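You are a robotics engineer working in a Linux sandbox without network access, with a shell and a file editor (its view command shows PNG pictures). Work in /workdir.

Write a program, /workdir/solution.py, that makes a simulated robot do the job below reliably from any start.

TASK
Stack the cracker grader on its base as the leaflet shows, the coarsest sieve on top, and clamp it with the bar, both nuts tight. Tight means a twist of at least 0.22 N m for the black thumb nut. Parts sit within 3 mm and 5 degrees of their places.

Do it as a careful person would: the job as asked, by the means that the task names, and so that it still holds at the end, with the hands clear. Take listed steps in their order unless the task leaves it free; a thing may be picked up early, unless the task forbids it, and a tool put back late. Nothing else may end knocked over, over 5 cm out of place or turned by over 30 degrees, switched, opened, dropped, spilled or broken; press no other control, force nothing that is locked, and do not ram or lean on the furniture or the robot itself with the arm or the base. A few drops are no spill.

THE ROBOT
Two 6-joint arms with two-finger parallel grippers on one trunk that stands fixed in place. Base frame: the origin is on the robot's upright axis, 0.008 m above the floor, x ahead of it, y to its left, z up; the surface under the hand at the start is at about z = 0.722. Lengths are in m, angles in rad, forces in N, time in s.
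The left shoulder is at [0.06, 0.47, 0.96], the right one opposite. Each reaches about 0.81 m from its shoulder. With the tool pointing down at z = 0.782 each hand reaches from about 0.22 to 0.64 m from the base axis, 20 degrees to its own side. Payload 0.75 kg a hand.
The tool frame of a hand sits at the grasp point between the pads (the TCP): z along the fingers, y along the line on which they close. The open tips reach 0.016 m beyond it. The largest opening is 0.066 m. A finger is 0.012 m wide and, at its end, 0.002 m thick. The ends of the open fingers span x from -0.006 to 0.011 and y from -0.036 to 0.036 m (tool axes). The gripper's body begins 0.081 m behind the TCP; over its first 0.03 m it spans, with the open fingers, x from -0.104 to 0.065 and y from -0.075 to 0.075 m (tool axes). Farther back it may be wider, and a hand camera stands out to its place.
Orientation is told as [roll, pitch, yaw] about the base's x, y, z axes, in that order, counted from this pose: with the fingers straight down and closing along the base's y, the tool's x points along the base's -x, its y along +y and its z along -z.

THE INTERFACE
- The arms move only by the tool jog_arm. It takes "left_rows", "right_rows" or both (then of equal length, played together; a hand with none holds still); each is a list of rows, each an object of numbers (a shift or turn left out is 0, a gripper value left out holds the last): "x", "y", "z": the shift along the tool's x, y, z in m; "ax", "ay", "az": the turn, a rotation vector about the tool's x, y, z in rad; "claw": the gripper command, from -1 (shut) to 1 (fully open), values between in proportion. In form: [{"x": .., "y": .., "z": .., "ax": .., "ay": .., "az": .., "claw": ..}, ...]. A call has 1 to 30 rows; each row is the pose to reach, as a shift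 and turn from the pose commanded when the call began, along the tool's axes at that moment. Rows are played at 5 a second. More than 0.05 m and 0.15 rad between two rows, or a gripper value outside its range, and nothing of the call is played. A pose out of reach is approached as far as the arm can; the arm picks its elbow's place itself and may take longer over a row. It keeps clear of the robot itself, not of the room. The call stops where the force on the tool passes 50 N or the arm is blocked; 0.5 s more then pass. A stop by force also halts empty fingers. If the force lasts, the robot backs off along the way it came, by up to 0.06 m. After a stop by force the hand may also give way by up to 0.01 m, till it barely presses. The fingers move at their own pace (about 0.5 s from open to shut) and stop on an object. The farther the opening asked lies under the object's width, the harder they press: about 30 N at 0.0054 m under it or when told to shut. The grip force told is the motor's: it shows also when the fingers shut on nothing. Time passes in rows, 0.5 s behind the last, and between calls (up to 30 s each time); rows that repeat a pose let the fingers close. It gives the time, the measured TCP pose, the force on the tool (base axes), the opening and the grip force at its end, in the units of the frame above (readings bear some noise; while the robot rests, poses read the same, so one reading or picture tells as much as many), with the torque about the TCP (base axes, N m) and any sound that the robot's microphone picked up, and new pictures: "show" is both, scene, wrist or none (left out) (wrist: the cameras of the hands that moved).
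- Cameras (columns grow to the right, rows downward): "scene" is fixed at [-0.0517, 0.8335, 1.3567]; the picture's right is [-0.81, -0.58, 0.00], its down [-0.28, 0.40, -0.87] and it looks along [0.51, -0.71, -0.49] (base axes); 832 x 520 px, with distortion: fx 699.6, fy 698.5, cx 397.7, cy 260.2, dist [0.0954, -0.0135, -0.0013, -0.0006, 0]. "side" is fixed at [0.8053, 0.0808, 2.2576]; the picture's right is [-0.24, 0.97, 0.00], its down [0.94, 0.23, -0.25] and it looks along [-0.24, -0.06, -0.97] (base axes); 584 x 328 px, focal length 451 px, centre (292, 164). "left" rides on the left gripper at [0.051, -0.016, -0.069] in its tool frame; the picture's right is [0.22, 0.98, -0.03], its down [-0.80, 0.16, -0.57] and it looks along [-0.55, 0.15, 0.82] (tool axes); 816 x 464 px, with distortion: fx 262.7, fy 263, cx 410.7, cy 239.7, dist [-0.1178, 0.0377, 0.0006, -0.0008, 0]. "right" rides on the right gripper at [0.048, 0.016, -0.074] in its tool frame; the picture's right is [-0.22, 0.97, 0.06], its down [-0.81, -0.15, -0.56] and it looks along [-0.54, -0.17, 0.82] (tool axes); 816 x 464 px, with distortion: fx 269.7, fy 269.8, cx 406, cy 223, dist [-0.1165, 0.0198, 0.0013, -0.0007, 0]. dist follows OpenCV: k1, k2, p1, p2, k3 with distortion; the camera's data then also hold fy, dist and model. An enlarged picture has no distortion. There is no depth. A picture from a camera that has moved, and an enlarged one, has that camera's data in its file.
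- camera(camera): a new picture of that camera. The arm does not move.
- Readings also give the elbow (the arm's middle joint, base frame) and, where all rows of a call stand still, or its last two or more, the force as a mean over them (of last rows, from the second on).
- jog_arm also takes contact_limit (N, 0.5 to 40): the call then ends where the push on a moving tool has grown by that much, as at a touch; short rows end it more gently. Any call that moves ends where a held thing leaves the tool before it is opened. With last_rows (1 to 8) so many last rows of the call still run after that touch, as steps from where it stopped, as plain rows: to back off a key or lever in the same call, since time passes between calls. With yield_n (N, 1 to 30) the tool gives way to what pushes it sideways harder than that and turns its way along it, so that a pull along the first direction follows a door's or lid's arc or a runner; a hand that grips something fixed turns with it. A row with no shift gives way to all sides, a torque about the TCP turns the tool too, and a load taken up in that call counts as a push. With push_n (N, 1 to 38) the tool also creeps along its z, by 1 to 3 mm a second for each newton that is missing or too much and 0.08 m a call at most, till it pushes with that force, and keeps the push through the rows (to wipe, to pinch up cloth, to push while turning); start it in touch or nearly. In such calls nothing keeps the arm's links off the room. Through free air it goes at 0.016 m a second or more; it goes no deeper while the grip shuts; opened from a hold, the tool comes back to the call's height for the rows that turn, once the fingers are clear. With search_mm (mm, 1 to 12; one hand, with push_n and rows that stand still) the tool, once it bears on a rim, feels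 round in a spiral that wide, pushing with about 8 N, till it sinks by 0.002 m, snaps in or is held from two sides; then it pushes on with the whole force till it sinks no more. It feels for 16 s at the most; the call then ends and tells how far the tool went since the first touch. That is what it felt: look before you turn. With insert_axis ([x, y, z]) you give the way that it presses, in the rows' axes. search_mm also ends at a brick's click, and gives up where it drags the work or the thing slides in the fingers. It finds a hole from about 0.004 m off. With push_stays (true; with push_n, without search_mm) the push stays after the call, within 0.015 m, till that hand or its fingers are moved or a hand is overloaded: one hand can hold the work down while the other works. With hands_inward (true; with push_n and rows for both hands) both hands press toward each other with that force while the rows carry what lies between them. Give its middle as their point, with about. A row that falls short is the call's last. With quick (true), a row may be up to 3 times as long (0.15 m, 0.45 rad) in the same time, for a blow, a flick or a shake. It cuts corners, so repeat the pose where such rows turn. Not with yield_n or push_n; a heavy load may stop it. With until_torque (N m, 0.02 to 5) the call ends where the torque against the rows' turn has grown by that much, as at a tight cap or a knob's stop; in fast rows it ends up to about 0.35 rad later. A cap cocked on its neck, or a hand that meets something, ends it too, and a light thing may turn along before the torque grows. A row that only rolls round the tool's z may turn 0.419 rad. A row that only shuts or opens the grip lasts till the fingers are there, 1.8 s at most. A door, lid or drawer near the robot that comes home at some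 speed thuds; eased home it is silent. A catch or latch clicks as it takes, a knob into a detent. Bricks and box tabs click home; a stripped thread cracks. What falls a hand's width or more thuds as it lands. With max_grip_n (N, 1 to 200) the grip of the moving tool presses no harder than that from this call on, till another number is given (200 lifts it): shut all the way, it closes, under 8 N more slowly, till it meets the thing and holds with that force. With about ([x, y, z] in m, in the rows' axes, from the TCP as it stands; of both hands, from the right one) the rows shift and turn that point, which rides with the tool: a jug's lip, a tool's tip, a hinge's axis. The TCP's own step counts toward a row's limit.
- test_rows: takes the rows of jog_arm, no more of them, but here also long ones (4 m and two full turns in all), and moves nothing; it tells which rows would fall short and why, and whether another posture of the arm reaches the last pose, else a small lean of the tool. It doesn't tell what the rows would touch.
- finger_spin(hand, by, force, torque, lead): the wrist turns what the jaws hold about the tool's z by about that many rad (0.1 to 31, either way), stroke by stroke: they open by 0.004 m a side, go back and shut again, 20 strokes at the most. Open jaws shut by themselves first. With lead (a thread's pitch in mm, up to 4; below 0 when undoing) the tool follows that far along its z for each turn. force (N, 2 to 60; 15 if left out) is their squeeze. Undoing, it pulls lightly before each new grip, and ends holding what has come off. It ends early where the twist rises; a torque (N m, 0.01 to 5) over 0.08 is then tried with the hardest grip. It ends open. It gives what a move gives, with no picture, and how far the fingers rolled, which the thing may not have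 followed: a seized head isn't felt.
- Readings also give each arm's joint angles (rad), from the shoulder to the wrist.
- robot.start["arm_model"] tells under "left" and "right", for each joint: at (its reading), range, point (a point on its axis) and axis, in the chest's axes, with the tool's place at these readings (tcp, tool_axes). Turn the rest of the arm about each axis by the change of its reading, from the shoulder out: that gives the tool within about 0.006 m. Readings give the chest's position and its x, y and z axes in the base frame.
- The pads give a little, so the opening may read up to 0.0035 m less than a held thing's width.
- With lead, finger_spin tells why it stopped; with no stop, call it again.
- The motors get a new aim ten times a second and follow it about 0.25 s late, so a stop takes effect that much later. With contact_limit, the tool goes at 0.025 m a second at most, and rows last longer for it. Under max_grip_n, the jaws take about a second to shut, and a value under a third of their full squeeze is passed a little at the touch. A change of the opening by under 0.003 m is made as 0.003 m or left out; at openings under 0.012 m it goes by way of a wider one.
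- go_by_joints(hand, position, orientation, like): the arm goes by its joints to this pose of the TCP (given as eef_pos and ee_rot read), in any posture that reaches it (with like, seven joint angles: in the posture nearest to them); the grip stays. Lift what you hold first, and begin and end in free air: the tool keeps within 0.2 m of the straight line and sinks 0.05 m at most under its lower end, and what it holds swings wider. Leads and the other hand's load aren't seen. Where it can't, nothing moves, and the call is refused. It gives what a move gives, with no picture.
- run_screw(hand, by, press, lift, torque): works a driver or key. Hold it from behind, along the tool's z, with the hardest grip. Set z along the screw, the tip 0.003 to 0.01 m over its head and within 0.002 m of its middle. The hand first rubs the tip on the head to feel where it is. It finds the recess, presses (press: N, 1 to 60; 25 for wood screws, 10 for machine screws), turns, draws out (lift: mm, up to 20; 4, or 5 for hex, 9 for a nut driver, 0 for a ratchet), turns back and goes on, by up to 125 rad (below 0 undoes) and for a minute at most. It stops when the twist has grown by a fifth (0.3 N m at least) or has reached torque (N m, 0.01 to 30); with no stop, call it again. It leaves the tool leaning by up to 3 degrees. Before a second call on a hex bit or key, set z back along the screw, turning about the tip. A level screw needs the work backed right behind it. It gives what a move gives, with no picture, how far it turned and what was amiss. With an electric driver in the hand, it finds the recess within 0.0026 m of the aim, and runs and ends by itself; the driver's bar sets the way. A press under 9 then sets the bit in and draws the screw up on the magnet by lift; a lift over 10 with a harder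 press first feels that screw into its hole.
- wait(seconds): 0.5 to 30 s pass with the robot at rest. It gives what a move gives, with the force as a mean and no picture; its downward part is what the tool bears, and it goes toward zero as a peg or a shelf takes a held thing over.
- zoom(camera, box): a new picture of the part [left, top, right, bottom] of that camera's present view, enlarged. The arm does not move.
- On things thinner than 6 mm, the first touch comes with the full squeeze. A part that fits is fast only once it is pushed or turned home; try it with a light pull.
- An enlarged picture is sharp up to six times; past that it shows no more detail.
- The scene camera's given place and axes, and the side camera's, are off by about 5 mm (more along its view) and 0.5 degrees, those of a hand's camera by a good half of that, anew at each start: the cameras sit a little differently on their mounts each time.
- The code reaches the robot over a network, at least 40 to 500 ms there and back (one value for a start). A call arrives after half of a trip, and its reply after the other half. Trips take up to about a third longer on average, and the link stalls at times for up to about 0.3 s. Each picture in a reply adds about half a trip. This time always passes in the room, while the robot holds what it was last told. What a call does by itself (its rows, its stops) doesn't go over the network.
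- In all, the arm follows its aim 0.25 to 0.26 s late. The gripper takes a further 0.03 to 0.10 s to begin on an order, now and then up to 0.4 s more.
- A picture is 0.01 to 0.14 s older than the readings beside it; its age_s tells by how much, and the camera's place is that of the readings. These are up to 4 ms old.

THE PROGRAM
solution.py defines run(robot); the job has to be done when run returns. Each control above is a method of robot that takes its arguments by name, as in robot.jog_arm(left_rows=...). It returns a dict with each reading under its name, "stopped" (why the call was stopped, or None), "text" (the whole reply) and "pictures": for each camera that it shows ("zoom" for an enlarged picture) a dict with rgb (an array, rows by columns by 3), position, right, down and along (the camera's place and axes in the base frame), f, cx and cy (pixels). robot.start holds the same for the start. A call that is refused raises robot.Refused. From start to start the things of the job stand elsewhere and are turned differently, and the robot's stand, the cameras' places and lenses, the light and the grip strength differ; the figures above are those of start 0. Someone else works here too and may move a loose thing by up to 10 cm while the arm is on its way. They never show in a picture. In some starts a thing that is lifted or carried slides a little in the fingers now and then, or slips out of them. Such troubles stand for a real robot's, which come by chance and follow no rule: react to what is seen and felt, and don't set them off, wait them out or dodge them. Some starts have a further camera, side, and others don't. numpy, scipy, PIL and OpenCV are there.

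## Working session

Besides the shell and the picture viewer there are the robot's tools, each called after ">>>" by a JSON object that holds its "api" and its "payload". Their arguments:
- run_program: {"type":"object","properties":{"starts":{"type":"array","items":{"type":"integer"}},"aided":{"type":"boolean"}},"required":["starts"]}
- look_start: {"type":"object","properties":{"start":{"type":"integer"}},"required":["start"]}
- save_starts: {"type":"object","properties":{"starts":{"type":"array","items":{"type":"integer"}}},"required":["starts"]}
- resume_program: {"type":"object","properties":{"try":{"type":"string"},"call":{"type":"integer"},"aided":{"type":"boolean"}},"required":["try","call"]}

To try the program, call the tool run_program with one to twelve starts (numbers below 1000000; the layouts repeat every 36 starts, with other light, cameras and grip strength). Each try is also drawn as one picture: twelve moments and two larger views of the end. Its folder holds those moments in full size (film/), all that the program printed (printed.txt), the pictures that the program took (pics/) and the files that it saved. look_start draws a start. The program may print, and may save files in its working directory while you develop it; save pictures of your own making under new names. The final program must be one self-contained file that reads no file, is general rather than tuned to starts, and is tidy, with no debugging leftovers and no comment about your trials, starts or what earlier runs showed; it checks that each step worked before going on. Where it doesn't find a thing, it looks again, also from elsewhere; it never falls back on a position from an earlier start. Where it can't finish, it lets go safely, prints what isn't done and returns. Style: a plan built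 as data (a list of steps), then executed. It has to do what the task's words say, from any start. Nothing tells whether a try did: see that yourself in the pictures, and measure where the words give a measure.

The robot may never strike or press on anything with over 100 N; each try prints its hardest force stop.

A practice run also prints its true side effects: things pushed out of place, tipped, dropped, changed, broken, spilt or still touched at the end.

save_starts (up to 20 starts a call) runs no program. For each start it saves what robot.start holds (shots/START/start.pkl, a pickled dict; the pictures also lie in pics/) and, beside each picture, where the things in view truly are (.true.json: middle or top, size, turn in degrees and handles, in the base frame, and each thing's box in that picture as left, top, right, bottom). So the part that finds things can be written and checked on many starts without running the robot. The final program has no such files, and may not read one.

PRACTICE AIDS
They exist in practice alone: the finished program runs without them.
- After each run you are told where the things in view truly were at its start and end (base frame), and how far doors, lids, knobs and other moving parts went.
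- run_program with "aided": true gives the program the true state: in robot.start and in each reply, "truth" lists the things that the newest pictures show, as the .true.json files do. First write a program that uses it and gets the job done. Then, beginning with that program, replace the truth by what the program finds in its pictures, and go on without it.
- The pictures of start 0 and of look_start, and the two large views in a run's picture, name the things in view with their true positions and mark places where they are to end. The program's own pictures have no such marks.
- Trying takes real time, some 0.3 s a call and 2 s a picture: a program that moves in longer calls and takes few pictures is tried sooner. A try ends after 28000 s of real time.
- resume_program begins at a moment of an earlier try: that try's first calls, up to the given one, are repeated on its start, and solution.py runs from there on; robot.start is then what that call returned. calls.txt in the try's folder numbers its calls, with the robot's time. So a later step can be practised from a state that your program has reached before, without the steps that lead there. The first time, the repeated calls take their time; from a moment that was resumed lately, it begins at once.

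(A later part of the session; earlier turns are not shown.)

>>> {"api": "run_program", "payload": {"starts": [113,195,215,225,244,256], "aided": true}}

```text
start 113: the program ran to its end; ended at 1510 s after 696 calls; force stops 0; side effects: none; picture: runs/025_start113/film.png
truly, at the start (base frame, m): grader base middle [0.489, 0.142, 0.832], turned -61.0 degrees; crumb pan middle [0.549, 0.472, 0.755], turned 69.0 degrees; medium sieve middle [0.493, -0.066, 0.756], turned -39.0 degrees; fine sieve middle [0.501, -0.316, 0.756], turned -67.0 degrees; coarse sieve middle [0.353, 0.327, 0.756], turned 112.0 degrees; grader lid middle [0.333, 0.485, 0.752], turned 117.0 degrees; clamp bar middle [0.287, -0.109, 0.745], turned -85.0 degrees; black thumb nut middle [0.491, -0.2, 0.746], turned 37.0 degrees; black thumb nut middle [0.38, -0.218, 0.746], turned 15.0 degrees; grader parts board middle [0.423, -0.176, 0.736], turned -83.0 degrees; grader parts board middle [0.403, 0.413, 0.736], turned -83.0 degrees; grader leaflet middle [0.727, 0.12, 0.865], turned -85.0 degrees; brown mailer left inner wall middle [0.311, -0.421, 0.733], turned to 0.0 degrees (shut 90.0, open 0.0); brown mailer left wall top middle [0.322, -0.449, 0.733], turned to 0.0 degrees (shut 90.0, open 0.0); brown mailer left back ear middle [0.415, -0.448, 0.733], turned to 0.0 degrees (shut 90.0, open 0.0); brown mailer left outer wall middle [0.333, -0.476, 0.733], turned to 0.0 degrees (shut 90.0, open 0.0)
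truly, at the end (base frame, m): grader base middle [0.483, 0.139, 0.832], turned -64.0 degrees; crumb pan middle [0.483, 0.139, 0.793], turned 84.0 degrees; medium sieve middle [0.482, 0.139, 0.82], turned 34.0 degrees; fine sieve middle [0.483, 0.138, 0.847], turned 55.0 degrees; coarse sieve middle [0.483, 0.138, 0.874], turned -55.0 degrees; grader lid middle [0.483, 0.137, 0.897], turned -68.0 degrees; clamp bar middle [0.483, 0.138, 0.916], turned -64.0 degrees; black thumb nut middle [0.448, 0.212, 0.928], turned 33.0 degrees; black thumb nut middle [0.519, 0.066, 0.928], turned 115.0 degrees; brown mailer left outer wall middle [0.333, -0.476, 0.733], turned to 0.0 degrees (shut 90.0, open 0.0); brown mailer left wall top middle [0.322, -0.449, 0.733], turned to 0.0 degrees (shut 90.0, open 0.0); brown mailer left inner wall middle [0.311, -0.421, 0.733], turned to 0.0 degrees (shut 90.0, open 0.0); brown mailer left front ear middle [0.253, -0.511, 0.733], turned to -0.0 degrees (shut 90.0, open 0.0); brown mailer left back ear middle [0.415, -0.448, 0.733], turned to 0.0 degrees (shut 90.0, open 0.0); brown mailer middle [0.379, -0.593, 0.733], turned -69.0 degrees; grader parts board middle [0.403, 0.413, 0.736], turned -83.0 degrees
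truly, parts that move: brown mailer left inner wall turns from 90 (shut) to 0 (open) degrees: 0 at the start, 0 to 0 on the way, 0 at the end; brown mailer left wall top turns from 90 (shut) to 0 (open) degrees: 0 at the start, 0 to 0 on the way, 0 at the end; brown mailer left back ear turns from 90 (shut) to 0 (open) degrees: 0 at the start, 0 to 0 on the way, 0 at the end; brown mailer left outer wall turns from 90 (shut) to 0 (open) degrees: 0 at the start, 0 to 0 on the way, 0 at the end; brown mailer left lid wing turns from 90 (shut) to 0 (open) degrees: 0 at the start, 0 to 0 on the way, 0 at the end; brown mailer left front ear turns from 90 (shut) to 0 (open) degrees: -0 at the start, -0 to -0 on the way, -0 at the end; brown mailer front wall turns from 90 (shut) to 0 (open) degrees: 0 at the start, 0 to 0 on the way, 0 at the end; brown mailer back wall turns from 90 (shut) to 0 (open) degrees: -0 at the start, -0 to -0 on the way, -0 at the end

start 195: the program ran to its end; ended at 1905 s after 771 calls; force stops 0; side effects: none; picture: runs/025_start195/film.png
truly, at the start (base frame, m): grader base middle [0.499, 0.195, 0.834], turned 10.0 degrees; crumb pan middle [0.477, 0.539, 0.751], turned -21.0 degrees; fine sieve middle [0.561, -0.205, 0.751], turned -48.0 degrees; medium sieve middle [0.332, 0.549, 0.751], turned -161.0 degrees; coarse sieve middle [0.374, 0.384, 0.751], turned 136.0 degrees; grader lid middle [0.505, -0.041, 0.746], turned 147.0 degrees; clamp bar middle [0.301, 0.04, 0.739], turned -99.0 degrees; black thumb nut middle [0.411, -0.062, 0.739], turned 70.0 degrees; black thumb nut middle [0.385, -0.174, 0.739], turned 37.0 degrees; grader parts board middle [0.43, -0.098, 0.728], turned -89.0 degrees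; grader parts board middle [0.418, 0.474, 0.728], turned -88.0 degrees; brown mailer left lid wing middle [0.446, -0.346, 0.726], turned to 0.0 degrees (shut 90.0, open 0.0); grader leaflet middle [0.769, 0.278, 0.857], turned -81.0 degrees; brown mailer left back ear middle [0.387, -0.415, 0.726], turned to 0.0 degrees (shut 90.0, open 0.0); brown mailer tuck flap middle [0.579, -0.33, 0.726], turned to -0.0 degrees (shut 90.0, open 0.0)
truly, at the end (base frame, m): grader base middle [0.499, 0.195, 0.834], turned 10.0 degrees; crumb pan middle [0.499, 0.196, 0.791], turned 0.0 degrees; fine sieve middle [0.499, 0.196, 0.821], turned -16.0 degrees; medium sieve middle [0.499, 0.195, 0.851], turned -167.0 degrees; coarse sieve middle [0.499, 0.195, 0.881], turned -93.0 degrees; grader lid middle [0.498, 0.196, 0.905], turned 136.0 degrees; clamp bar middle [0.499, 0.195, 0.926], turned -170.0 degrees; black thumb nut middle [0.587, 0.21, 0.94], turned -120.0 degrees; black thumb nut middle [0.411, 0.18, 0.94], turned -127.0 degrees; brown mailer left outer wall middle [0.341, -0.488, 0.726], turned to 0.0 degrees (shut 90.0, open 0.0); brown mailer left wall top middle [0.315, -0.473, 0.726], turned to 0.0 degrees (shut 90.0, open 0.0); brown mailer left inner wall middle [0.29, -0.458, 0.726], turned to 0.0 degrees (shut 90.0, open 0.0); brown mailer left front ear middle [0.299, -0.564, 0.726], turned to -0.0 degrees (shut 90.0, open 0.0); grader parts board middle [0.418, 0.474, 0.728], turned -88.0 degrees; brown mailer left back ear middle [0.387, -0.415, 0.726], turned to 0.0 degrees (shut 90.0, open 0.0); brown mailer middle [0.448, -0.552, 0.726], turned -30.0 degrees
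truly, parts that move: brown mailer left lid wing turns from 90 (shut) to 0 (open) degrees: 0 at the start, 0 to 0 on the way, 0 at the end; brown mailer left back ear turns from 90 (shut) to 0 (open) degrees: 0 at the start, 0 to 0 on the way, 0 at the end; brown mailer tuck flap turns from 90 (shut) to 0 (open) degrees: -0 at the start, -0 to -0 on the way, -0 at the end; brown mailer left outer wall turns from 90 (shut) to 0 (open) degrees: 0 at the start, 0 to 0 on the way, 0 at the end; brown mailer left wall top turns from 90 (shut) to 0 (open) degrees: 0 at the start, 0 to 0 on the way, 0 at the end; brown mailer left inner wall turns from 90 (shut) to 0 (open) degrees: 0 at the start, 0 to 0 on the way, 0 at the end; brown mailer left front ear turns from 90 (shut) to 0 (open) degrees: -0 at the start, -0 to -0 on the way, -0 at the end; brown mailer front wall turns from 90 (shut) to 0 (open) degrees: 0 at the start, 0 to 0 on the way, 0 at the end

start 215: the program ran to its end; ended at 1428 s after 682 calls; force stops 0; side effects: none; picture: runs/025_start215/film.png
truly, at the start (base frame, m): grader base middle [0.425, 0.054, 0.834], turned -90.0 degrees; crumb pan middle [0.614, -0.356, 0.756], turned -179.0 degrees; fine sieve middle [0.597, -0.141, 0.756], turned -116.0 degrees; medium sieve middle [0.336, 0.452, 0.756], turned 121.0 degrees; coarse sieve middle [0.422, 0.293, 0.756], turned -52.0 degrees; grader lid middle [0.511, 0.501, 0.752], turned -8.0 degrees; clamp bar middle [0.393, -0.214, 0.745], turned 97.0 degrees; black thumb nut middle [0.593, 0.006, 0.738], turned -117.0 degrees; black thumb nut middle [0.449, -0.306, 0.745], turned 81.0 degrees; grader parts board middle [0.502, -0.228, 0.735], turned -90.0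 degrees; brown mailer left inner wall middle [0.389, -0.418, 0.733], turned to 0.0 degrees (shut 90.0, open 0.0); brown mailer left wall top middle [0.399, -0.445, 0.733], turned to 0.0 degrees (shut 90.0, open 0.0); brown mailer left outer wall middle [0.409, -0.474, 0.733], turned to 0.0 degrees (shut 90.0, open 0.0); brown mailer left back ear middle [0.491, -0.447, 0.733], turned to 0.0 degrees (shut 90.0, open 0.0); brown mailer left front ear middle [0.328, -0.506, 0.733], turned to -0.0 degrees (shut 90.0, open 0.0)
truly, at the end (base frame, m): grader base middle [0.424, 0.054, 0.834], turned -90.0 degrees; crumb pan middle [0.424, 0.054, 0.794], turned -136.0 degrees; fine sieve middle [0.424, 0.055, 0.822], turned -101.0 degrees; medium sieve middle [0.424, 0.055, 0.85], turned -80.0 degrees; coarse sieve middle [0.424, 0.054, 0.878], turned 31.0 degrees; grader lid middle [0.424, 0.055, 0.901], turned 82.0 degrees; clamp bar middle [0.425, 0.054, 0.921], turned 90.0 degrees; black thumb nut middle [0.424, 0.138, 0.933], turned 155.0 degrees; black thumb nut middle [0.425, -0.03, 0.933], turned -125.0 degrees; brown mailer left front ear middle [0.328, -0.506, 0.733], turned to -0.0 degrees (shut 90.0, open 0.0); brown mailer left outer wall middle [0.409, -0.474, 0.733], turned to 0.0 degrees (shut 90.0, open 0.0); brown mailer left wall top middle [0.399, -0.445, 0.733], turned to 0.0 degrees (shut 90.0, open 0.0); brown mailer left inner wall middle [0.389, -0.418, 0.733], turned to 0.0 degrees (shut 90.0, open 0.0); grader parts board middle [0.397, 0.386, 0.735], turned -86.0 degrees; brown mailer front wall middle [0.368, -0.621, 0.733], turned to 0.0 degrees (shut 90.0, open 0.0); brown mailer middle [0.451, -0.591, 0.733], turned -70.0 degrees
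truly, parts that move: brown mailer left inner wall turns from 90 (shut) to 0 (open) degrees: 0 at the start, 0 to 0 on the way, 0 at the end; brown mailer left wall top turns from 90 (shut) to 0 (open) degrees: 0 at the start, 0 to 0 on the way, 0 at the end; brown mailer left outer wall turns from 90 (shut) to 0 (open) degrees: 0 at the start, 0 to 0 on the way, 0 at the end; brown mailer left back ear turns from 90 (shut) to 0 (open) degrees: 0 at the start, 0 to 0 on the way, 0 at the end; brown mailer left front ear turns from 90 (shut) to 0 (open) degrees: -0 at the start, -0 to -0 on the way, -0 at the end; brown mailer front wall turns from 90 (shut) to 0 (open) degrees: 0 at the start, 0 to 0 on the way, 0 at the end; brown mailer right front ear turns from 90 (shut) to 0 (open) degrees: -0 at the start, -0 to -0 on the way, -0 at the end; brown mailer left lid wing turns from 90 (shut) to 0 (open) degrees: 0 at the start, 0 to 0 on the way, 0 at the end

start 225: the program ran to its end; ended at 1521 s after 702 calls; force stops 0; side effects: none; picture: runs/025_start225/film.png
truly, at the start (base frame, m): grader base middle [0.483, 0.036, 0.83], turned 104.0 degrees; crumb pan middle [0.44, 0.417, 0.757], turned -36.0 degrees; medium sieve middle [0.618, 0.439, 0.757], turned -152.0 degrees; fine sieve middle [0.745, -0.306, 0.757], turned 19.0 degrees; coarse sieve middle [0.466, 0.27, 0.757], turned -162.0 degrees; grader lid middle [0.639, -0.149, 0.753], turned -16.0 degrees; clamp bar middle [0.508, -0.265, 0.746], turned -83.0 degrees; black thumb nut middle [0.464, -0.123, 0.747], turned -114.0 degrees; black thumb nut middle [0.567, -0.293, 0.747], turned 44.0 degrees; grader parts board middle [0.525, 0.347, 0.737], turned -80.0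 degrees; grader parts board middle [0.589, -0.233, 0.737], turned -82.0 degrees
truly, at the end (base frame, m): grader base middle [0.484, 0.035, 0.83], turned 102.0 degrees; crumb pan middle [0.484, 0.035, 0.792], turned 67.0 degrees; medium sieve middle [0.484, 0.034, 0.818], turned -179.0 degrees; fine sieve middle [0.484, 0.035, 0.844], turned 48.0 degrees; coarse sieve middle [0.484, 0.036, 0.871], turned -70.0 degrees; grader lid middle [0.484, 0.036, 0.893], turned -4.0 degrees; clamp bar middle [0.483, 0.034, 0.912], turned -78.0 degrees; black thumb nut middle [0.467, 0.112, 0.923], turned 179.0 degrees; black thumb nut middle [0.5, -0.043, 0.923], turned -45.0 degrees; brown mailer left front ear middle [0.455, -0.61, 0.734], turned to -0.0 degrees (shut 90.0, open 0.0); brown mailer left inner wall middle [0.515, -0.522, 0.734], turned to 0.0 degrees (shut 90.0, open 0.0); brown mailer left wall top middle [0.525, -0.55, 0.734], turned to 0.0 degrees (shut 90.0, open 0.0); brown mailer left outer wall middle [0.535, -0.578, 0.734], turned to 0.0 degrees (shut 90.0, open 0.0); grader parts board middle [0.525, 0.347, 0.737], turned -80.0 degrees; brown mailer front wall middle [0.496, -0.725, 0.734], turned to 0.0 degrees (shut 90.0, open 0.0); brown mailer left back ear middle [0.618, -0.551, 0.734], turned to 0.0 degrees (shut 90.0, open 0.0)
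truly, parts that move: brown mailer left front ear turns from 90 (shut) to 0 (open) degrees: -0 at the start, -0 to -0 on the way, -0 at the end; brown mailer left inner wall turns from 90 (shut) to 0 (open) degrees: 0 at the start, 0 to 0 on the way, 0 at the end; brown mailer left wall top turns from 90 (shut) to 0 (open) degrees: 0 at the start, 0 to 0 on the way, 0 at the end; brown mailer left outer wall turns from 90 (shut) to 0 (open) degrees: 0 at the start, 0 to 0 on the way, 0 at the end; brown mailer front wall turns from 90 (shut) to 0 (open) degrees: 0 at the start, 0 to 0 on the way, 0 at the end; brown mailer left back ear turns from 90 (shut) to 0 (open) degrees: 0 at the start, 0 to 0 on the way, 0 at the end; brown mailer left lid wing turns from 90 (shut) to 0 (open) degrees: 0 at the start, 0 to 0 on the way, 0 at the end

start 244: the program ran to its end; ended at 1801 s after 727 calls; force stops 0; side effects: none; picture: runs/025_start244/film.png
truly, at the start (base frame, m): grader base middle [0.512, 0.151, 0.829], turned -79.0 degrees; crumb pan middle [0.618, -0.298, 0.754], turned -90.0 degrees; fine sieve middle [0.393, 0.321, 0.754], turned 103.0 degrees; medium sieve middle [0.611, -0.13, 0.754], turned 133.0 degrees; coarse sieve middle [0.379, 0.489, 0.754], turned -86.0 degrees; grader lid middle [0.575, 0.496, 0.749], turned 152.0 degrees; clamp bar middle [0.406, -0.182, 0.742], turned 90.0 degrees; black thumb nut middle [0.395, 0.032, 0.734], turned -69.0 degrees; black thumb nut middle [0.49, -0.26, 0.743], turned -4.0 degrees; grader parts board middle [0.458, 0.42, 0.732], turned -86.0 degrees; grader parts board middle [0.537, -0.175, 0.732], turned -90.0 degrees
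truly, at the end (base frame, m): grader base middle [0.512, 0.15, 0.829], turned -79.0 degrees; crumb pan middle [0.513, 0.15, 0.79], turned 81.0 degrees; fine sieve middle [0.512, 0.151, 0.817], turned -57.0 degrees; medium sieve middle [0.513, 0.15, 0.845], turned -59.0 degrees; coarse sieve middle [0.512, 0.15, 0.872], turned 106.0 degrees; grader lid middle [0.511, 0.15, 0.895], turned 112.0 degrees; clamp bar middle [0.513, 0.149, 0.915], turned 101.0 degrees; black thumb nut middle [0.496, 0.231, 0.927], turned 79.0 degrees; black thumb nut middle [0.527, 0.069, 0.927], turned 13.0 degrees; brown mailer right front ear middle [0.337, -0.537, 0.729], turned to -0.0 degrees (shut 90.0, open 0.0); brown mailer front wall middle [0.431, -0.46, 0.729], turned to 0.0 degrees (shut 90.0, open 0.0); brown mailer right outer wall middle [0.389, -0.607, 0.729], turned to 0.0 degrees (shut 90.0, open 0.0); brown mailer right wall top middle [0.366, -0.626, 0.729], turned to 0.0 degrees (shut 90.0, open 0.0); brown mailer middle [0.486, -0.528, 0.729], turned -141.0 degrees; brown mailer right inner wall middle [0.343, -0.644, 0.729], turned to 0.0 degrees (shut 90.0, open 0.0); grader parts board middle [0.458, 0.42, 0.732], turned -86.0 degrees
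truly, parts that move: brown mailer right front ear turns from 90 (shut) to 0 (open) degrees: -0 at the start, -0 to -0 on the way, -0 at the end; brown mailer front wall turns from 90 (shut) to 0 (open) degrees: 0 at the start, 0 to 0 on the way, 0 at the end; brown mailer right outer wall turns from 90 (shut) to 0 (open) degrees: 0 at the start, 0 to 0 on the way, 0 at the end; brown mailer right wall top turns from 90 (shut) to 0 (open) degrees: 0 at the start, 0 to 0 on the way, 0 at the end; brown mailer right inner wall turns from 90 (shut) to 0 (open) degrees: 0 at the start, 0 to 0 on the way, 0 at the end; brown mailer right back ear turns from 90 (shut) to 0 (open) degrees: 0 at the start, 0 to 0 on the way, 0 at the end; brown mailer left front ear turns from 90 (shut) to 0 (open) degrees: -0 at the start, -0 to -0 on the way, -0 at the end; brown mailer left outer wall turns from 90 (shut) to 0 (open) degrees: 0 at the start, 0 to 0 on the way, 0 at the end

start 256: the program ran to its end; ended at 1791 s after 858 calls; force stops 0; side effects: none; picture: runs/025_start256/film.png
truly, at the start (base frame, m): grader base middle [0.51, -0.051, 0.829], turned -122.0 degrees; crumb pan middle [0.587, -0.415, 0.752], turned -27.0 degrees; medium sieve middle [0.365, 0.335, 0.754], turned -52.0 degrees; fine sieve middle [0.579, 0.326, 0.751], turned 80.0 degrees; coarse sieve middle [0.362, 0.146, 0.754], turned 125.0 degrees; grader lid middle [0.527, -0.253, 0.749], turned 132.0 degrees; clamp bar middle [0.347, -0.307, 0.742], turned 89.0 degrees; black thumb nut middle [0.354, -0.149, 0.735], turned -151.0 degrees; black thumb nut middle [0.43, -0.385, 0.743], turned -81.0 degrees; grader parts board middle [0.418, 0.243, 0.732], turned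 -90.0 degrees; grader parts board middle [0.442, -0.334, 0.732], turned -98.0 degrees
truly, at the end (base frame, m): grader base middle [0.526, -0.041, 0.829], turned -128.0 degrees; crumb pan middle [0.526, -0.041, 0.79], turned 14.0 degrees; medium sieve middle [0.526, -0.041, 0.817], turned 57.0 degrees; fine sieve middle [0.527, -0.041, 0.844], turned 68.0 degrees; coarse sieve middle [0.526, -0.042, 0.872], turned 98.0 degrees; grader lid middle [0.526, -0.043, 0.894], turned -146.0 degrees; clamp bar middle [0.527, -0.042, 0.914], turned -128.0 degrees; black thumb nut middle [0.576, 0.024, 0.926], turned -148.0 degrees; black thumb nut middle [0.476, -0.106, 0.926], turned 87.0 degrees; brown mailer left inner wall middle [0.33, -0.592, 0.73], turned to 0.0 degrees (shut 90.0, open 0.0); brown mailer left wall top middle [0.334, -0.621, 0.73], turned to 0.0 degrees (shut 90.0, open 0.0); brown mailer left outer wall middle [0.338, -0.651, 0.73], turned to 0.0 degrees (shut 90.0, open 0.0); brown mailer left back ear middle [0.424, -0.642, 0.73], turned to 0.0 degrees (shut 90.0, open 0.0); brown mailer left front ear middle [0.252, -0.665, 0.73], turned to -0.0 degrees (shut 90.0, open 0.0); grader parts board middle [0.442, -0.334, 0.732], turned -98.0 degrees; brown mailer left lid wing middle [0.515, -0.645, 0.73], turned to 0.0 degrees (shut 90.0, open 0.0)
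truly, parts that move: brown mailer left inner wall turns from 90 (shut) to 0 (open) degrees: 0 at the start, 0 to 0 on the way, 0 at the end; brown mailer left wall top turns from 90 (shut) to 0 (open) degrees: 0 at the start, 0 to 0 on the way, 0 at the end; brown mailer left outer wall turns from 90 (shut) to 0 (open) degrees: 0 at the start, 0 to 0 on the way, 0 at the end; brown mailer left back ear turns from 90 (shut) to 0 (open) degrees: 0 at the start, 0 to 0 on the way, 0 at the end; brown mailer left front ear turns from 90 (shut) to 0 (open) degrees: -0 at the start, -0 to -0 on the way, -0 at the end; brown mailer left lid wing turns from 90 (shut) to 0 (open) degrees: 0 at the start, 0 to 0 on the way, 0 at the end; brown mailer lid turns from 90 (shut) to 0 (open) degrees: -0 at the start, -0 to -0 on the way, -0 at the end
```

```bash
cd /workdir; dev/sm 025 150 16
```

```text
== 025_start113 696 1509.5 s real time 2494
Trouble at 'set the pan on the base': the pan is not where it was
 368 624 relay? direct inf best 0.39 [0.34 0. 0.73]
 424 716 wrench left sweep 170 lean 8 left 45.3
 445 762 wrench left sweep 280 lean 0 left 42.1
 520 1039 tightened 0.44 gap 0.21 left -0.1 T(452 214 928 y33 t0) T(487 141 832 y-65 t0 s0.968)
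 524 1048 relay? direct inf best 1.08 [0.34 0. 0.73]
 590 1156 wrench left sweep 80 lean 29 left 45.4
 612 1200 wrench left sweep 110 lean 37 left 42.4
 694 1498 tightened 0.45 gap -0.47 left 0.6 T(519 66 928 y115 t0) T(483 139 832 y-64 t0 s0.968)
  end T(483 139 832 y-64 t0 s0.968) p(-0.3 0.1|0 0) m(-0.7 -0.2|-1 0) f(-0.4 -0.7|0 -1) c(-0.0 -0.8|0 -1) l(-0.4 -1.1|0 -2) b(-0.1 -0.4|0 -1)
== 025_start195 771 1904.6 s real time 2814
 103 235 relay? direct inf best 2.43 [0.4 -0.05 0.83]
Trouble at 'set the second sieve on the first': the medium sieve is not where it was
Trouble at 'lay the bar over the studs': the bar does not go onto its place
Trouble at 'start the first nut': the nut is not where it was
 549 1132 wrench left sweep 130 lean 38 left 43.0
 567 1174 wrench left sweep 120 lean 30 left 39.8
 643 1471 tightened 0.49 gap 0.10 left 0.4 T(587 210 940 y-120 t0) T(499 195 834 y10 t0 s1.061)
 673 1542 wrench left sweep 80 lean 46 left 42.5
 691 1589 wrench left sweep 280 lean 0 left 39.3
 769 1892 tightened 0.44 gap -0.12 left -1.0 T(411 180 940 y-127 t0) T(499 195 834 y10 t0 s1.061)
  end T(499 195 834 y10 t0 s1.061) p(0.3 0.8|0 1) f(0.2 0.6|0 1) m(-0.1 0.3|0 0) c(-0.6 0.1|0 0) l(-0.6 0.2|-1 1) b(0.1 -0.0|0 0)
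== 025_start215 682 1428.1 s real time 2305
 370 582 relay? direct inf best inf [0.43 0.14 0.94]
Trouble at 'start the first nut': no hand can bring the nut to its place
 387 624 relay? direct inf best inf [0.43 0.14 0.94]
Trouble at 'start the first nut': no hand can bring the nut to its place
 404 664 relay? direct inf best 3.28 [0.43 0.1 0.93]
 473 783 wrench left sweep 170 lean 9 left 33.3
 495 835 wrench left sweep 280 lean 1 left 30.1
 560 1056 tightened 0.41 gap 0.18 left -0.6 T(424 138 933 y155 t0) T(425 54 834 y-90 t0 s0.995)
 593 1110 wrench right sweep 90 lean 16 left 33.9
Trouble at 'start the second nut': the right arm cannot reach
 620 1178 wrench right sweep 130 lean 30 left 32.3
 680 1416 tightened 0.42 gap -0.77 left 1.7 T(425 -30 933 y-125 t0) T(424 54 834 y-90 t0 s0.995)
  end T(424 54 834 y-90 t0 s0.995) p(-0.1 0.0|0 0) f(-0.1 1.0|0 1) m(-0.4 1.1|0 1) c(-0.7 0.5|0 0) l(-0.4 0.7|0 1) b(0.2 0.1|1 0)
== 025_start225 702 1520.5 s real time 2648
Trouble at 'set the pan on the base': the pan is not where it was
 301 507 relay? direct 2.14 best 2.14 [0.48 0.03 0.9 ]
 396 673 relay? direct 2.33 best 1.88 [0.48 0.05 0.91]
 463 791 wrench left sweep 170 lean 23 left 38.2
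 481 835 wrench left sweep 280 lean 0 left 34.4
 557 1101 tightened 0.49 gap 0.27 left -2.2 T(466 114 923 y179 t0) T(484 37 830 y103 t0 s0.941)
 604 1173 wrench right sweep 80 lean 31 left 39.4
 621 1215 wrench right sweep 110 lean 38 left 36.3
 699 1506 tightened 0.43 gap 0.04 left 0.3 T(500 -43 923 y-45 t0) T(484 35 830 y102 t0 s0.941)
  end T(484 35 830 y102 t0 s0.941) p(-0.1 -0.2|0 0) m(0.3 -0.4|0 -1) f(0.4 0.1|0 0) c(0.2 0.8|0 1) l(0.2 1.4|0 1) b(-0.8 -0.6|-1 -1)
== 025_start244 727 1801.2 s real time 2810
 60 176 relay? direct inf best 3.14 [0.4 0. 0.83]
 168 368 relay? direct inf best 2.92 [0.4 0. 0.83]
Trouble at 'set the second sieve on the first': the medium sieve is not where it was
 185 416 relay? direct inf best 2.88 [0.4 0. 0.83]
Trouble at 'set the coarse sieve on top': the coarse sieve does not sit right
 372 733 relay? direct 2.53 best 2.53 [0.51 0.14 0.91]
 469 925 wrench left sweep 170 lean 7 left 42.1
 488 979 wrench left sweep 280 lean 0 left 38.6
 563 1276 tightened 0.43 gap 0.28 left -0.6 T(497 232 927 y79 t0) T(512 151 829 y-79 t0 s0.982)
 567 1287 relay? direct 2.38 best 1.20 [0.37 0. 0.74]
 631 1435 wrench left sweep 80 lean 30 left 43.0
 649 1481 wrench left sweep 90 lean 30 left 42.0
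 725 1788 tightened 0.59 gap 0.16 left 3.3 T(527 69 927 y13 t0) T(512 150 829 y-79 t0 s0.982)
  end T(512 150 829 y-79 t0 s0.982) p(0.4 -0.0|1 0) f(0.4 0.4|0 1) m(0.5 0.0|1 0) c(0.3 -0.5|0 0) l(-0.6 -0.3|-1 0) b(0.4 -1.0|1 -1)
== 025_start256 858 1790.5 s real time 3171
Trouble at 'set the second sieve on the first': the left arm cannot reach
Trouble at 'lay the bar over the studs': the bar does not go onto its place
 552 876 wrench left sweep 40 lean 36 left 44.7
 578 929 wrench left sweep 70 lean 45 left 42.0
Trouble at 'tighten the first nut': the fingers have lost the nut
Trouble at 'tighten the first nut': the nut and the base are not seen where they should be
 677 1243 wrench left sweep 60 lean 46 left 16.4
 738 1405 tightened 0.40 gap 0.03 left 1.8 T(576 24 926 y-148 t0) T(526 -41 829 y-128 t0 s0.975)
 766 1455 wrench right sweep 130 lean 8 left 45.1
 786 1505 wrench right sweep 280 lean 0 left 41.9
 856 1779 tightened 0.42 gap -0.56 left 0.5 T(476 -106 926 y87 t0) T(526 -41 829 y-128 t0 s0.975)
  end T(526 -41 829 y-128 t0 s0.975) p(-0.1 0.4|0 0) m(0.1 0.3|0 0) f(0.2 -0.1|1 0) c(0.0 -0.8|0 -1) l(0.1 -1.5|0 -2) b(0.5 -1.2|1 -1)
```

```bash
cd /workdir && dev/lg 025_start256 | grep -B12 -A9 "cannot reach" | head -30 | cut -c1-170; echo; dev/lg 025_start256 | sed -n '/^STEP 10/,/^STEP 11/p' | cut -c1-150 | head -75
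```

```text
 187 314 gauge fine sieve 0.83 base [-0.02 0.45 -0.14 -0.52] miss [0.7 -3.1 5.2 -18.5 -6.7] TM(2 -2 4.2 t1)
 192 319 gauge fine sieve 0.88 base [-0.2 -0.6 -0.4 6.1] miss [2.9 1.4 17.9 0.7 -8.1] TM(3 2 17.2 t1)
 194 322 near 7 [-0.9 -0.1 4.7]
 195 323 near 5 [-0.3 -0.6 5.4]
 198 325 near 3.5 [0.7 -0.4 3.8]
 203 329 near 2 [-0.2 -0.6 2.5]
 204 330 down 6.8 [0.3 -0.1 8.4]
 205 331 down 4.8 [1. -0.1 7.8]
 206 332 down 2.3 [-0.02 0.31 1. ]
 207 333 down -1.0 [0.17 -0.01 0.9 ]
 208 334 down -1.5 [0.29 -0.34 0.82]
 210 334 gauge fine sieve 0.84 base [0.1 0.7 -0.3 1.1] miss [0.1 0. 0.4 12.4 -1.7] TM(0 0 0.2 t1)
Trouble at 'set the second sieve on the first': the left arm cannot reach
Traceback (most recent call last):
 File "solution.py", line 1680, in fit
 self.let_go(arm, part)
 ~~~~~~~~~~~^^^^^^^^^^^
 File "solution.py", line 1515, in let_go
 arm.glide(raised(arm.pose, 0.03))
 ~~~~~~~~~^^^^^^^^^^^^^^^^^^^^^^^^
 File "solution.py", line 271, in glide
 raise Trouble(f"the {self.name} arm cannot reach")
<run_path>.Trouble: the left arm cannot reach
 224 366 rec fine sieve 3 [-1.2 0.7 -0.9 -13.3 2.3 -0. ] out 0.38 match 0.95 blue
 224 366 fitted fine sieve T(510 -51 829 y-122 t0 s0.975) p(-0.1 -1.0|0 -1) m(-0.1 -0.5|0 0) f(-1.4 0.8|0 0)
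STEP 8 set the coarse sieve on top 224 366 cpu 113
 224 366 take coarse sieve right effort 0.86 lean 22
 227 372 rec coarse sieve 1 [1. 2. 0.8 0. 0. 0. ] out 0.34 match 0.87 red
 230 375 rec coarse sieve 1 [-0.2 -0.1 -1.6 0. 0. 0. ] out 0.18 match 0.83 red
 233 377 around coarse sieve [-0.1 -0.6 -0.9 -2.8 0.2 -2.8]

STEP 10 lay the bar over the studs 300 469 cpu 119
 300 469 take bar right effort 0.48 lean 22
 304 481 rec bar 1 [0.2 0.5 -0.7 0. 0. -1.2] out 0.55 match 0.89 pale
 307 484 rec bar 1 [0.6 -0.3 -0.2 0. 0. -1.9] out 0.46 match 0.91 pale
 308 485 around bar [0.1 -0.3 -0.5 -2.6 -1. 1.8]
 309 487 shut 24.6
 311 489 rec bar 1 [0.18 0.56 -0.18 -0.13 -0.96 -0.49] out 0.39 match 0.68 pale
 316 508 rec bar 1 [1.1 1.1 -0.9 2.6 -0.5 -0.3] out 0.35 match 0.78 pale
 324 532 gauge bar 0.88 base [-0.4 -0.1 -0.2 -1.1] miss [-2.5 -3.4 27.3 2.5 21.8 8.4] TM(-2 -4 27.2 t1)
 326 535 near 7 [-1. -0.5 8. ]
 328 537 near 5 [1.2 0.5 10.7]
 331 540 near 3.5 [0. 0.5 3. ]
 336 544 near 2 [-0.3 -0.9 2.3]
 337 545 down 21.3 [0.2 -0.4 24.1]
 338 546 down 19.3 [0.7 1.4 23.3]
 340 546 gauge bar 0.85 base [-0. 0.3 0. -1.2] miss [0.9 1.5 23.6 3.5 -7. 3.2] TM(1 1 23.2 t1)
 350 575 gauge bar 0.88 base [0.04 -0.87 0.26 -0.14] miss [0. 0.8 31.4 10.7 0.4 -1.9] TM(1 0 31.2 t1)
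 352 578 near 7 [0.9 -1.1 5.8]
 354 579 near 5 [0.1 -0. 5.5]
 357 582 near 3.5 [-0.5 -0.6 2.9]
 362 586 near 2 [-0.3 0. 3.8]
 363 587 down 21.3 [0.4 -0.5 20. ]
 364 588 down 19.3 [0.9 0.6 14.6]
 365 589 down 16.8 [0.8 0.7 14.6]
 366 590 down 13.3 [-0.6 0.4 14.1]
 367 590 down 8.3 [-0.6 0.6 11.9]
 369 590 gauge bar 0.85 base [-0.15 0.51 0.15 0.67] miss [-0.3 1. 11.8 4.8 -0. 4.4] TM(0 0 12.2 t1)
 378 614 gauge bar 0.83 base [0.14 -0.43 -0.31 -0.54] miss [-0. -0.1 31.2 0.8 -2.6 -1.6] TM(1 -1 31.2 t1)
 380 617 near 7 [-0.4 1.2 9.4]
 382 619 near 5 [-1.5 0.8 4. ]
 385 621 near 3.5 [-0.4 0.5 3.1]
 390 626 near 2 [-0.3 -1.4 2.8]
 391 626 down 21.3 [-0.2 0.5 21.2]
 392 627 down 19.3 [-0.5 -0. 20. ]
 393 628 down 16.8 [0.2 0.2 18.7]
 394 629 down 13.3 [-0.4 -0.7 16.2]
 395 630 down 8.3 [-1. -0.1 12.9]
 397 630 gauge bar 0.84 base [0.54 -0.37 0.06 0.8 ] miss [-1.3 0.1 13.3 -1.4 0.5 -7.7] TM(0 -1 13.2 t1)
 403 653 rec bar 1 [0.7 -1.1 0.2 0. 1. 3.2] out 0.41 match 0.78 pale
 406 656 lower 6 [0. 0.3 5.5 1.8 0.3 -0.5]
 407 658 lower 2 [-0.4 0.2 2.3 0.5 1.9 -3.5]
 408 658 lower -2 [0.9 -0.1 -0.3 -1.3 -5.2 1.8]
 409 660 lower -6 [1.4 -0.2 -0.4 -1.4 -7.1 0.5]
 412 663 set down [345.9 -308. 742.8] T(348 -308 742 y89 t0)
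 415 666 rec bar 2 [-0.8 -0.5 0.3 0. 0. 2.8] out 0.50 match 0.96 pale
Trouble at 'lay the bar over the studs': the bar does not go onto its place
 419 670 take bar right effort 0.47 lean 22
 422 672 rec bar 1 [0.32 0.95 0.25 0. 0. -0.73] out 0.55 match 0.92 pale
 425 676 rec bar 1 [0.5 -0.3 -0.4 0. 0. -1.8] out 0.46 match 0.89 pale
 426 677 around bar [0.2 -0. -0.3 -0.2 1. 3.3]
 427 678 shut 24.6
 429 680 rec bar 1 [0.4 -4.9 1.1 -4.2 -1.4 -4.2] out 0.40 match 0.69 pale
 432 690 rec bar 1 [-1.1 -1.9 -5.3 1.5 2.4 4.1] out 0.18 match 0.78 pale
 439 711 gauge bar 0.92 base [-0.4 1.1 -0.3 -0.5] miss [-1.7 -4.9 26. 2.4 18.6 -0.8] TM(-1 -6 26.2 t1)
 441 714 near 7 [0. 1.2 7.4]
 443 715 near 5 [0.2 0.5 6.9]
 446 718 near 3.5 [-0.48 -0.51 -0.08]
 448 720 near 2 [0.1 0.5 2.1]
 449 720 down 21.3 [-0.1 0.2 23.4]
 450 722 down 19.3 [-0.7 0.3 18.3]
 451 722 down 16.8 [-0.5 0.2 18.3]
 452 723 down 13.3 [-0.6 -0. 14.1]
 453 724 down 8.3 [0.2 -0.1 11.8]
 454 725 down 3.3 [0.1 -0.2 9. ]
 456 725 gauge bar 0.91 base [-0. 0.2 0.1 -2.5] miss [0.2 -0.2 8.7 1.7 -5.6 -1.6] TM(1 -1 8.2 t1)
 465 751 gauge bar 0.86 base [-0.2 -0.9 -0.1 1.5] miss [-1.6 -0.5 26.7 0.3 1.4 -5. ] TM(-1 -1 27.2 t0)
 467 754 near 7 [0.6 -0.3 7.5]
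 469 756 near 5 [1.1 0.1 5.2]
 472 758 near 3.5 [-0.4 -0.2 -2.3]
 477 763 near 2 [0. 0.2 3.2]
 478 764 down 21.3 [-0. -0. 22.6]
 479 764 down 19.3 [0.1 -1.1 17.8]
 480 765 down 16.8 [0.1 -1. 16.8]
 481 766 down 13.3 [-0.4 -0.2 17.1]
 483 766 gauge bar 0.87 base [-0.14 0.49 0.26 0.45] miss [-0.8 0.1 17.1 13. 5.3 0. ] TM(0 0 17.2 t0)
```

```bash
cd /workdir && dev/lg 025_start256 | sed -n '/^STEP 12/,/^STEP 13/p' | grep -v "swing 0.00" | sed -E 's/ t0//g; s/ s0.975//; s/swing //' | cut -c1-150 | head -62; dev/lg 025_start215 | grep -B9 -A9 "cannot reach" | head -20 | cut -c1-170
```

```text
STEP 12 tighten the first nut 566 905 cpu 148
 571 922 rec base 1 [-0. -1.8 1.6 0. 0. -1.6] out 0.41 match 0.97 pale
 575 926 rec base 1 [-0.22 0.01 -0.21 -0. -0. -0.33] out 0.41 match 0.97 pale
 578 929 around nut [0.2 -0.3 -0.8 1.5 2.7 5.8]
 578 929 wrench left sweep 70 lean 45 left 42.0
 579 935 1.22 left 40.8 open 28.6 T 0.28 [0.84 0.06 0.31] Fz 0.2 T(555 20 934 y-23) T(511 -49 829 y-122)
 581 943 1.22 left 39.6 open 27.9 T 0.33 [1.3 0.6 -1.9] Fz -0.3 T(556 20 933 y-96) T(512 -49 829 y-122)
 583 952 1.22 left 38.3 open 28.5 T 0.33 [1.3 1.6 -2.8] Fz -0.9 T(556 20 933 y-166) T(512 -49 829 y-123)
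 585 960 1.22 left 37.1 open 28.5 T 0.36 [2.5 0.9 0.3] Fz 0.2 T(557 20 933 y123) T(512 -49 829 y-123)
 587 969 1.22 left 35.9 open 27.9 T 0.36 [3.2 1.7 0.5] Fz -0.1 T(558 19 933 y52) T(513 -49 829 y-123)
 589 977 1.22 left 34.7 open 28.6 T 0.43 [4.3 2.5 1.6] Fz 0.4 T(559 19 932 y-18) T(514 -49 829 y-124)
 591 981 rec base 1 [3.2 0.2 0. 0. -0. -10.4] out 0.37 match 0.98 pale
 592 986 1.22 left 33.5 open 28.3 T 0.41 [3.1 1.6 1.1] Fz -0.2 T(562 18 932 y-90) T(515 -49 829 y-124)
 594 995 1.22 left 32.2 open 27.9 T 0.40 [3. 1.6 -0.2] Fz -0.9 T(562 18 932 y-160) T(515 -49 829 y-124)
 596 1003 1.22 left 31.0 open 28.6 T 0.42 [3.2 2. 0.2] Fz 0.1 T(562 18 932 y130) T(515 -49 829 y-124)
 598 1012 1.22 left 29.8 open 28.2 T 0.40 [3.5 2.6 0.9] Fz -0.7 T(562 18 931 y59) T(516 -49 829 y-125)
 600 1021 1.22 left 28.6 open 27.9 T 0.45 [4.1 2.8 0.6] Fz -0.2 T(563 18 931 y-8) T(516 -49 829 y-125)
 602 1029 1.22 left 27.3 open 28.6 T 0.44 [4.6 3.4 0.5] Fz 0.0 T(563 18 931 y-78) T(517 -49 829 y-125)
 604 1033 rec base 1 [3.6 -0.3 0. 0. 0. -12.3] out 0.36 match 0.98 pale
 605 1038 1.22 left 26.1 open 28.3 T 0.43 [3.9 3.3 0.9] Fz 0.6 T(567 17 931 y-150) T(519 -49 829 y-126)
 607 1047 1.22 left 24.9 open 27.9 T 0.43 [4.1 2.3 1.4] Fz -0.9 T(567 18 931 y142) T(519 -48 829 y-126)
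 609 1055 1.22 left 23.7 open 28.5 T 0.43 [4.2 3. 1.3] Fz -0.7 T(567 18 930 y72) T(519 -48 829 y-126)
 611 1064 1.22 left 22.5 open 28.3 T 0.47 [5.1 3.6 1.2] Fz -0.6 T(568 18 930 y1) T(520 -48 829 y-126)
 613 1073 1.22 left 21.2 open 27.9 T 0.48 [6.5 4.1 0.5] Fz -0.1 T(570 18 930 y-69) T(521 -47 829 y-127)
 615 1081 1.22 left 20.0 open 28.3 T 0.50 [7.2 6.1 1.1] Fz -0.8 T(570 18 930 y-138) T(521 -47 829 y-127)
 617 1085 rec base 1 [5.2 -0.1 0. 0. 0. -22. ] out 0.29 match 0.96 pale
 618 1091 1.22 left 18.8 open 28.5 T 0.39 [6. 3.3 1.8] Fz 0.1 T(575 17 929 y152) T(524 -47 829 y-129)
 620 1100 1.22 left 17.6 open 27.8 T -0.27 [6.6 3.9 1.6] Fz 10.6 T(576 17 929 y82) T(525 -47 829 y-129)
 622 1109 1.22 left 16.4 open 27.9 T -0.06 [7.5 5.2 0.6] Fz 4.3 T(577 16 929 y17) T(525 -47 829 y-129)
 624 1118 1.22 left 15.1 open 27.6 T 0.63 [8.7 6.6 -1.9] Fz 0.9 T(579 16 929 y-47) T(527 -47 829 y-130)
 625 1120 0.97 left 15.1 open 38.9 T -0.32 [2.6 1.9 -6.2] Fz -2.2 T(579 16 929 y-47) T(527 -47 829 y-130)
 626 1122 1.22 left 15.1 open 39.0 T 0.48 [4.1 4.4 4.4] Fz -1.5 T(579 16 929 y-47) T(527 -47 829 y-130)
 628 1131 1.22 left 13.9 open 26.3 T 0.62 [10.6 8.7 0.7] Fz -0.3 T(581 15 929 y-83) T(528 -47 829 y-130)
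 629 1133 0.97 left 13.9 open 38.5 T -0.35 [3.9 3.1 -6.5] Fz -3.1 T(581 15 929 y-79) T(528 -47 829 y-130)
 630 1134 1.22 left 13.9 open 38.2 T 0.09 [-0.4 -3.2 10.2] Fz 5.7 T(581 16 929 y-79) T(528 -47 829 y-130)
 632 1140 0.22 left 13.7 open 8.8 T 0.19 [-1.7 -1.8 8.8] Fz 12.5 T(573 23 929 y-38) T(524 -43 829 y-127)
Trouble at 'tighten the first nut': the fingers have lost the nut
 644 1164 rec base 3 [1.5 8.1 -0.2 0.2 -0.7 -37.1] out 0.15 match 0.94 pale
 644 1164 base [525. -47.8 736.1] [-0.42 0.14] 52.6 0.9693 T(524 -43 829 y-127) p(-0.2 0.6|0 1) m(0.0 0.7|0 1) f(-0.0 0.2|0 0) c(-0.3 -0.5|0 0) l(-0.1
 644 1164 gauge nut 0.14 base [0.26 -0.05 0.56 0.2 ] miss [-0.4 -0.1 1.7 -1.6 -36.9] TM(-0 0 3.0)
 644 1164 gauge nut 0.48 base [0.31 -0.04 0.63 0.08] miss [-9.1 0.5 2.4 -122.8 11. ] TM(-0 0 3.0)
Trouble at 'tighten the first nut': the nut and the base are not seen where they should be
 657 1194 rec nut 3 [0.1 -1.8 1. 2.4 0.9 0. ] out 0.39 match 0.98 black
 665 1218 rec base 3 [-0.3 -0. -0.6 -1.2 0.5 0.8] out 0.27 match 0.95 pale
 665 1218 base [524.7 -47.8 735.5] [-0.39 0.21] 52.7 0.9693 T(524 -43 829 y-127) p(-0.1 0.6|0 1) m(0.0 0.6|0 1) f(-0.1 0.1|0 0) c(-0.3 -0.7|0 0) l(-0.
 665 1218 gauge nut 0.93 base [0.25 -0.11 0.43 0.77] miss [-0.1 -0.2 3.2 2.1 3.2] TM(-0 0 3.0)
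 670 1236 rec base 1 [-0.4 -1.4 0.8 0. -0. 0.3] out 0.41 match 0.94 pale
 674 1240 rec base 1 [0.04 0.24 -0.35 -0. 0. 0.17] out 0.42 match 0.98 pale
 677 1243 around nut [-0.1 0. -0.7 1.9 -3.1 1.1]
 677 1243 wrench left sweep 60 lean 46 left 16.4
 678 1247 1.05 left 15.3 open 28.3 T 0.30 [0.53 0.75 0.45] Fz -1.1 T(573 23 929 y-99) T(524 -42 829 y-127)
 680 1255 1.05 left 14.3 open 28.2 T 0.30 [0.7 -0.4 4.8] Fz -0.2 T(573 23 928 y-159) T(524 -42 829 y-127)
 682 1263 1.05 left 13.2 open 28.3 T 0.26 [0.3 0.1 1.1] Fz 0.2 T(573 24 928 y141) T(524 -42 829 y-127)
 684 1271 1.05 left 12.2 open 28.3 T 0.25 [1.7 0.1 1.1] Fz 1.2 T(574 23 928 y81) T(525 -42 829 y-127)
 686 1279 1.05 left 11.1 open 28.3 T 0.33 [1.4 1.4 -0.1] Fz -0.1 T(574 24 928 y20) T(525 -42 829 y-127)
 688 1286 1.05 left 10.1 open 28.3 T 0.36 [1.7 1.2 0.4] Fz 0.2 T(574 24 928 y-40) T(525 -42 829 y-127)
 690 1290 rec base 1 [1.9 0.4 0. -0. 0. 6.8] out 0.37 match 0.96 pale
 691 1295 1.05 left 9.0 open 28.3 T 0.28 [0.7 0.1 2.2] Fz 0.1 T(575 24 927 y-100) T(525 -42 829 y-127)
 693 1303 1.05 left 8.0 open 28.3 T 0.27 [0.7 0.03 0.63] Fz 0.3 T(575 24 927 y-160) T(525 -42 829 y-127)
 695 1311 1.05 left 6.9 open 28.3 T 0.25 [2. 0. 0.4] Fz 0.2 T(576 23 927 y140) T(526 -42 829 y-128)
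 697 1319 1.05 left 5.9 open 28.5 T 0.34 [2.1 1.2 0.5] Fz 0.7 T(576 23 927 y79) T(526 -42 829 y-128)
 699 1327 1.05 left 4.8 open 28.5 T 0.33 [2.2 0.7 1.8] Fz 0.4 T(576 24 926 y19) T(526 -41 829 y-128)
 587 1107 near 3.5 [-0.2 -0.5 3.4]
 589 1108 near 2 [0.1 -0.4 1.6]
 590 1109 down 1.7 [0.4 -0. 3.2]
 591 1110 down -1.0 [-0.7 -0.2 -2. ]
 593 1110 gauge nut 0.97 base [-0.7 0.2 -0.1 -2.4] miss [0.1 0.5 -1.6 1.1 1.3] TM(1 -0 -1.2 t0)
 593 1110 wrench right sweep 90 lean 16 left 33.9
 594 1115 swing 1.57 left 32.3 open 28.3 T 0.17 [0.5 0.2 1.7] Fz -6.3 T(425 -30 940 y-92 t0) T(424 54 834 y-90 t0 s0.995)
 595 1121 swing 0.00 left 32.3 open 39.5 T -0.04 [-1.2 -1.5 2.8] Fz -4.9 T(425 -30 940 y-93 t0) T(424 54 834 y-90 t0 s0.995)
 596 1126 swing 1.57 left 30.7 open 28.6 T 0.19 [-0.2 0.9 2.4] Fz 0.2 T(425 -30 939 y175 t0) T(424 54 834 y-90 t0 s0.995)
Trouble at 'start the second nut': the right arm cannot reach
Traceback (most recent call last):
 File "solution.py", line 1719, in start_nut
 self.let_go(arm, nut)
 ~~~~~~~~~~~^^^^^^^^^^
 File "solution.py", line 1515, in let_go
 arm.glide(raised(arm.pose, 0.03))
 ~~~~~~~~~^^^^^^^^^^^^^^^^^^^^^^^^
 File "solution.py", line 271, in glide
 raise Trouble(f"the {self.name} arm cannot reach")
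<run_path>.Trouble: the right arm cannot reach
```

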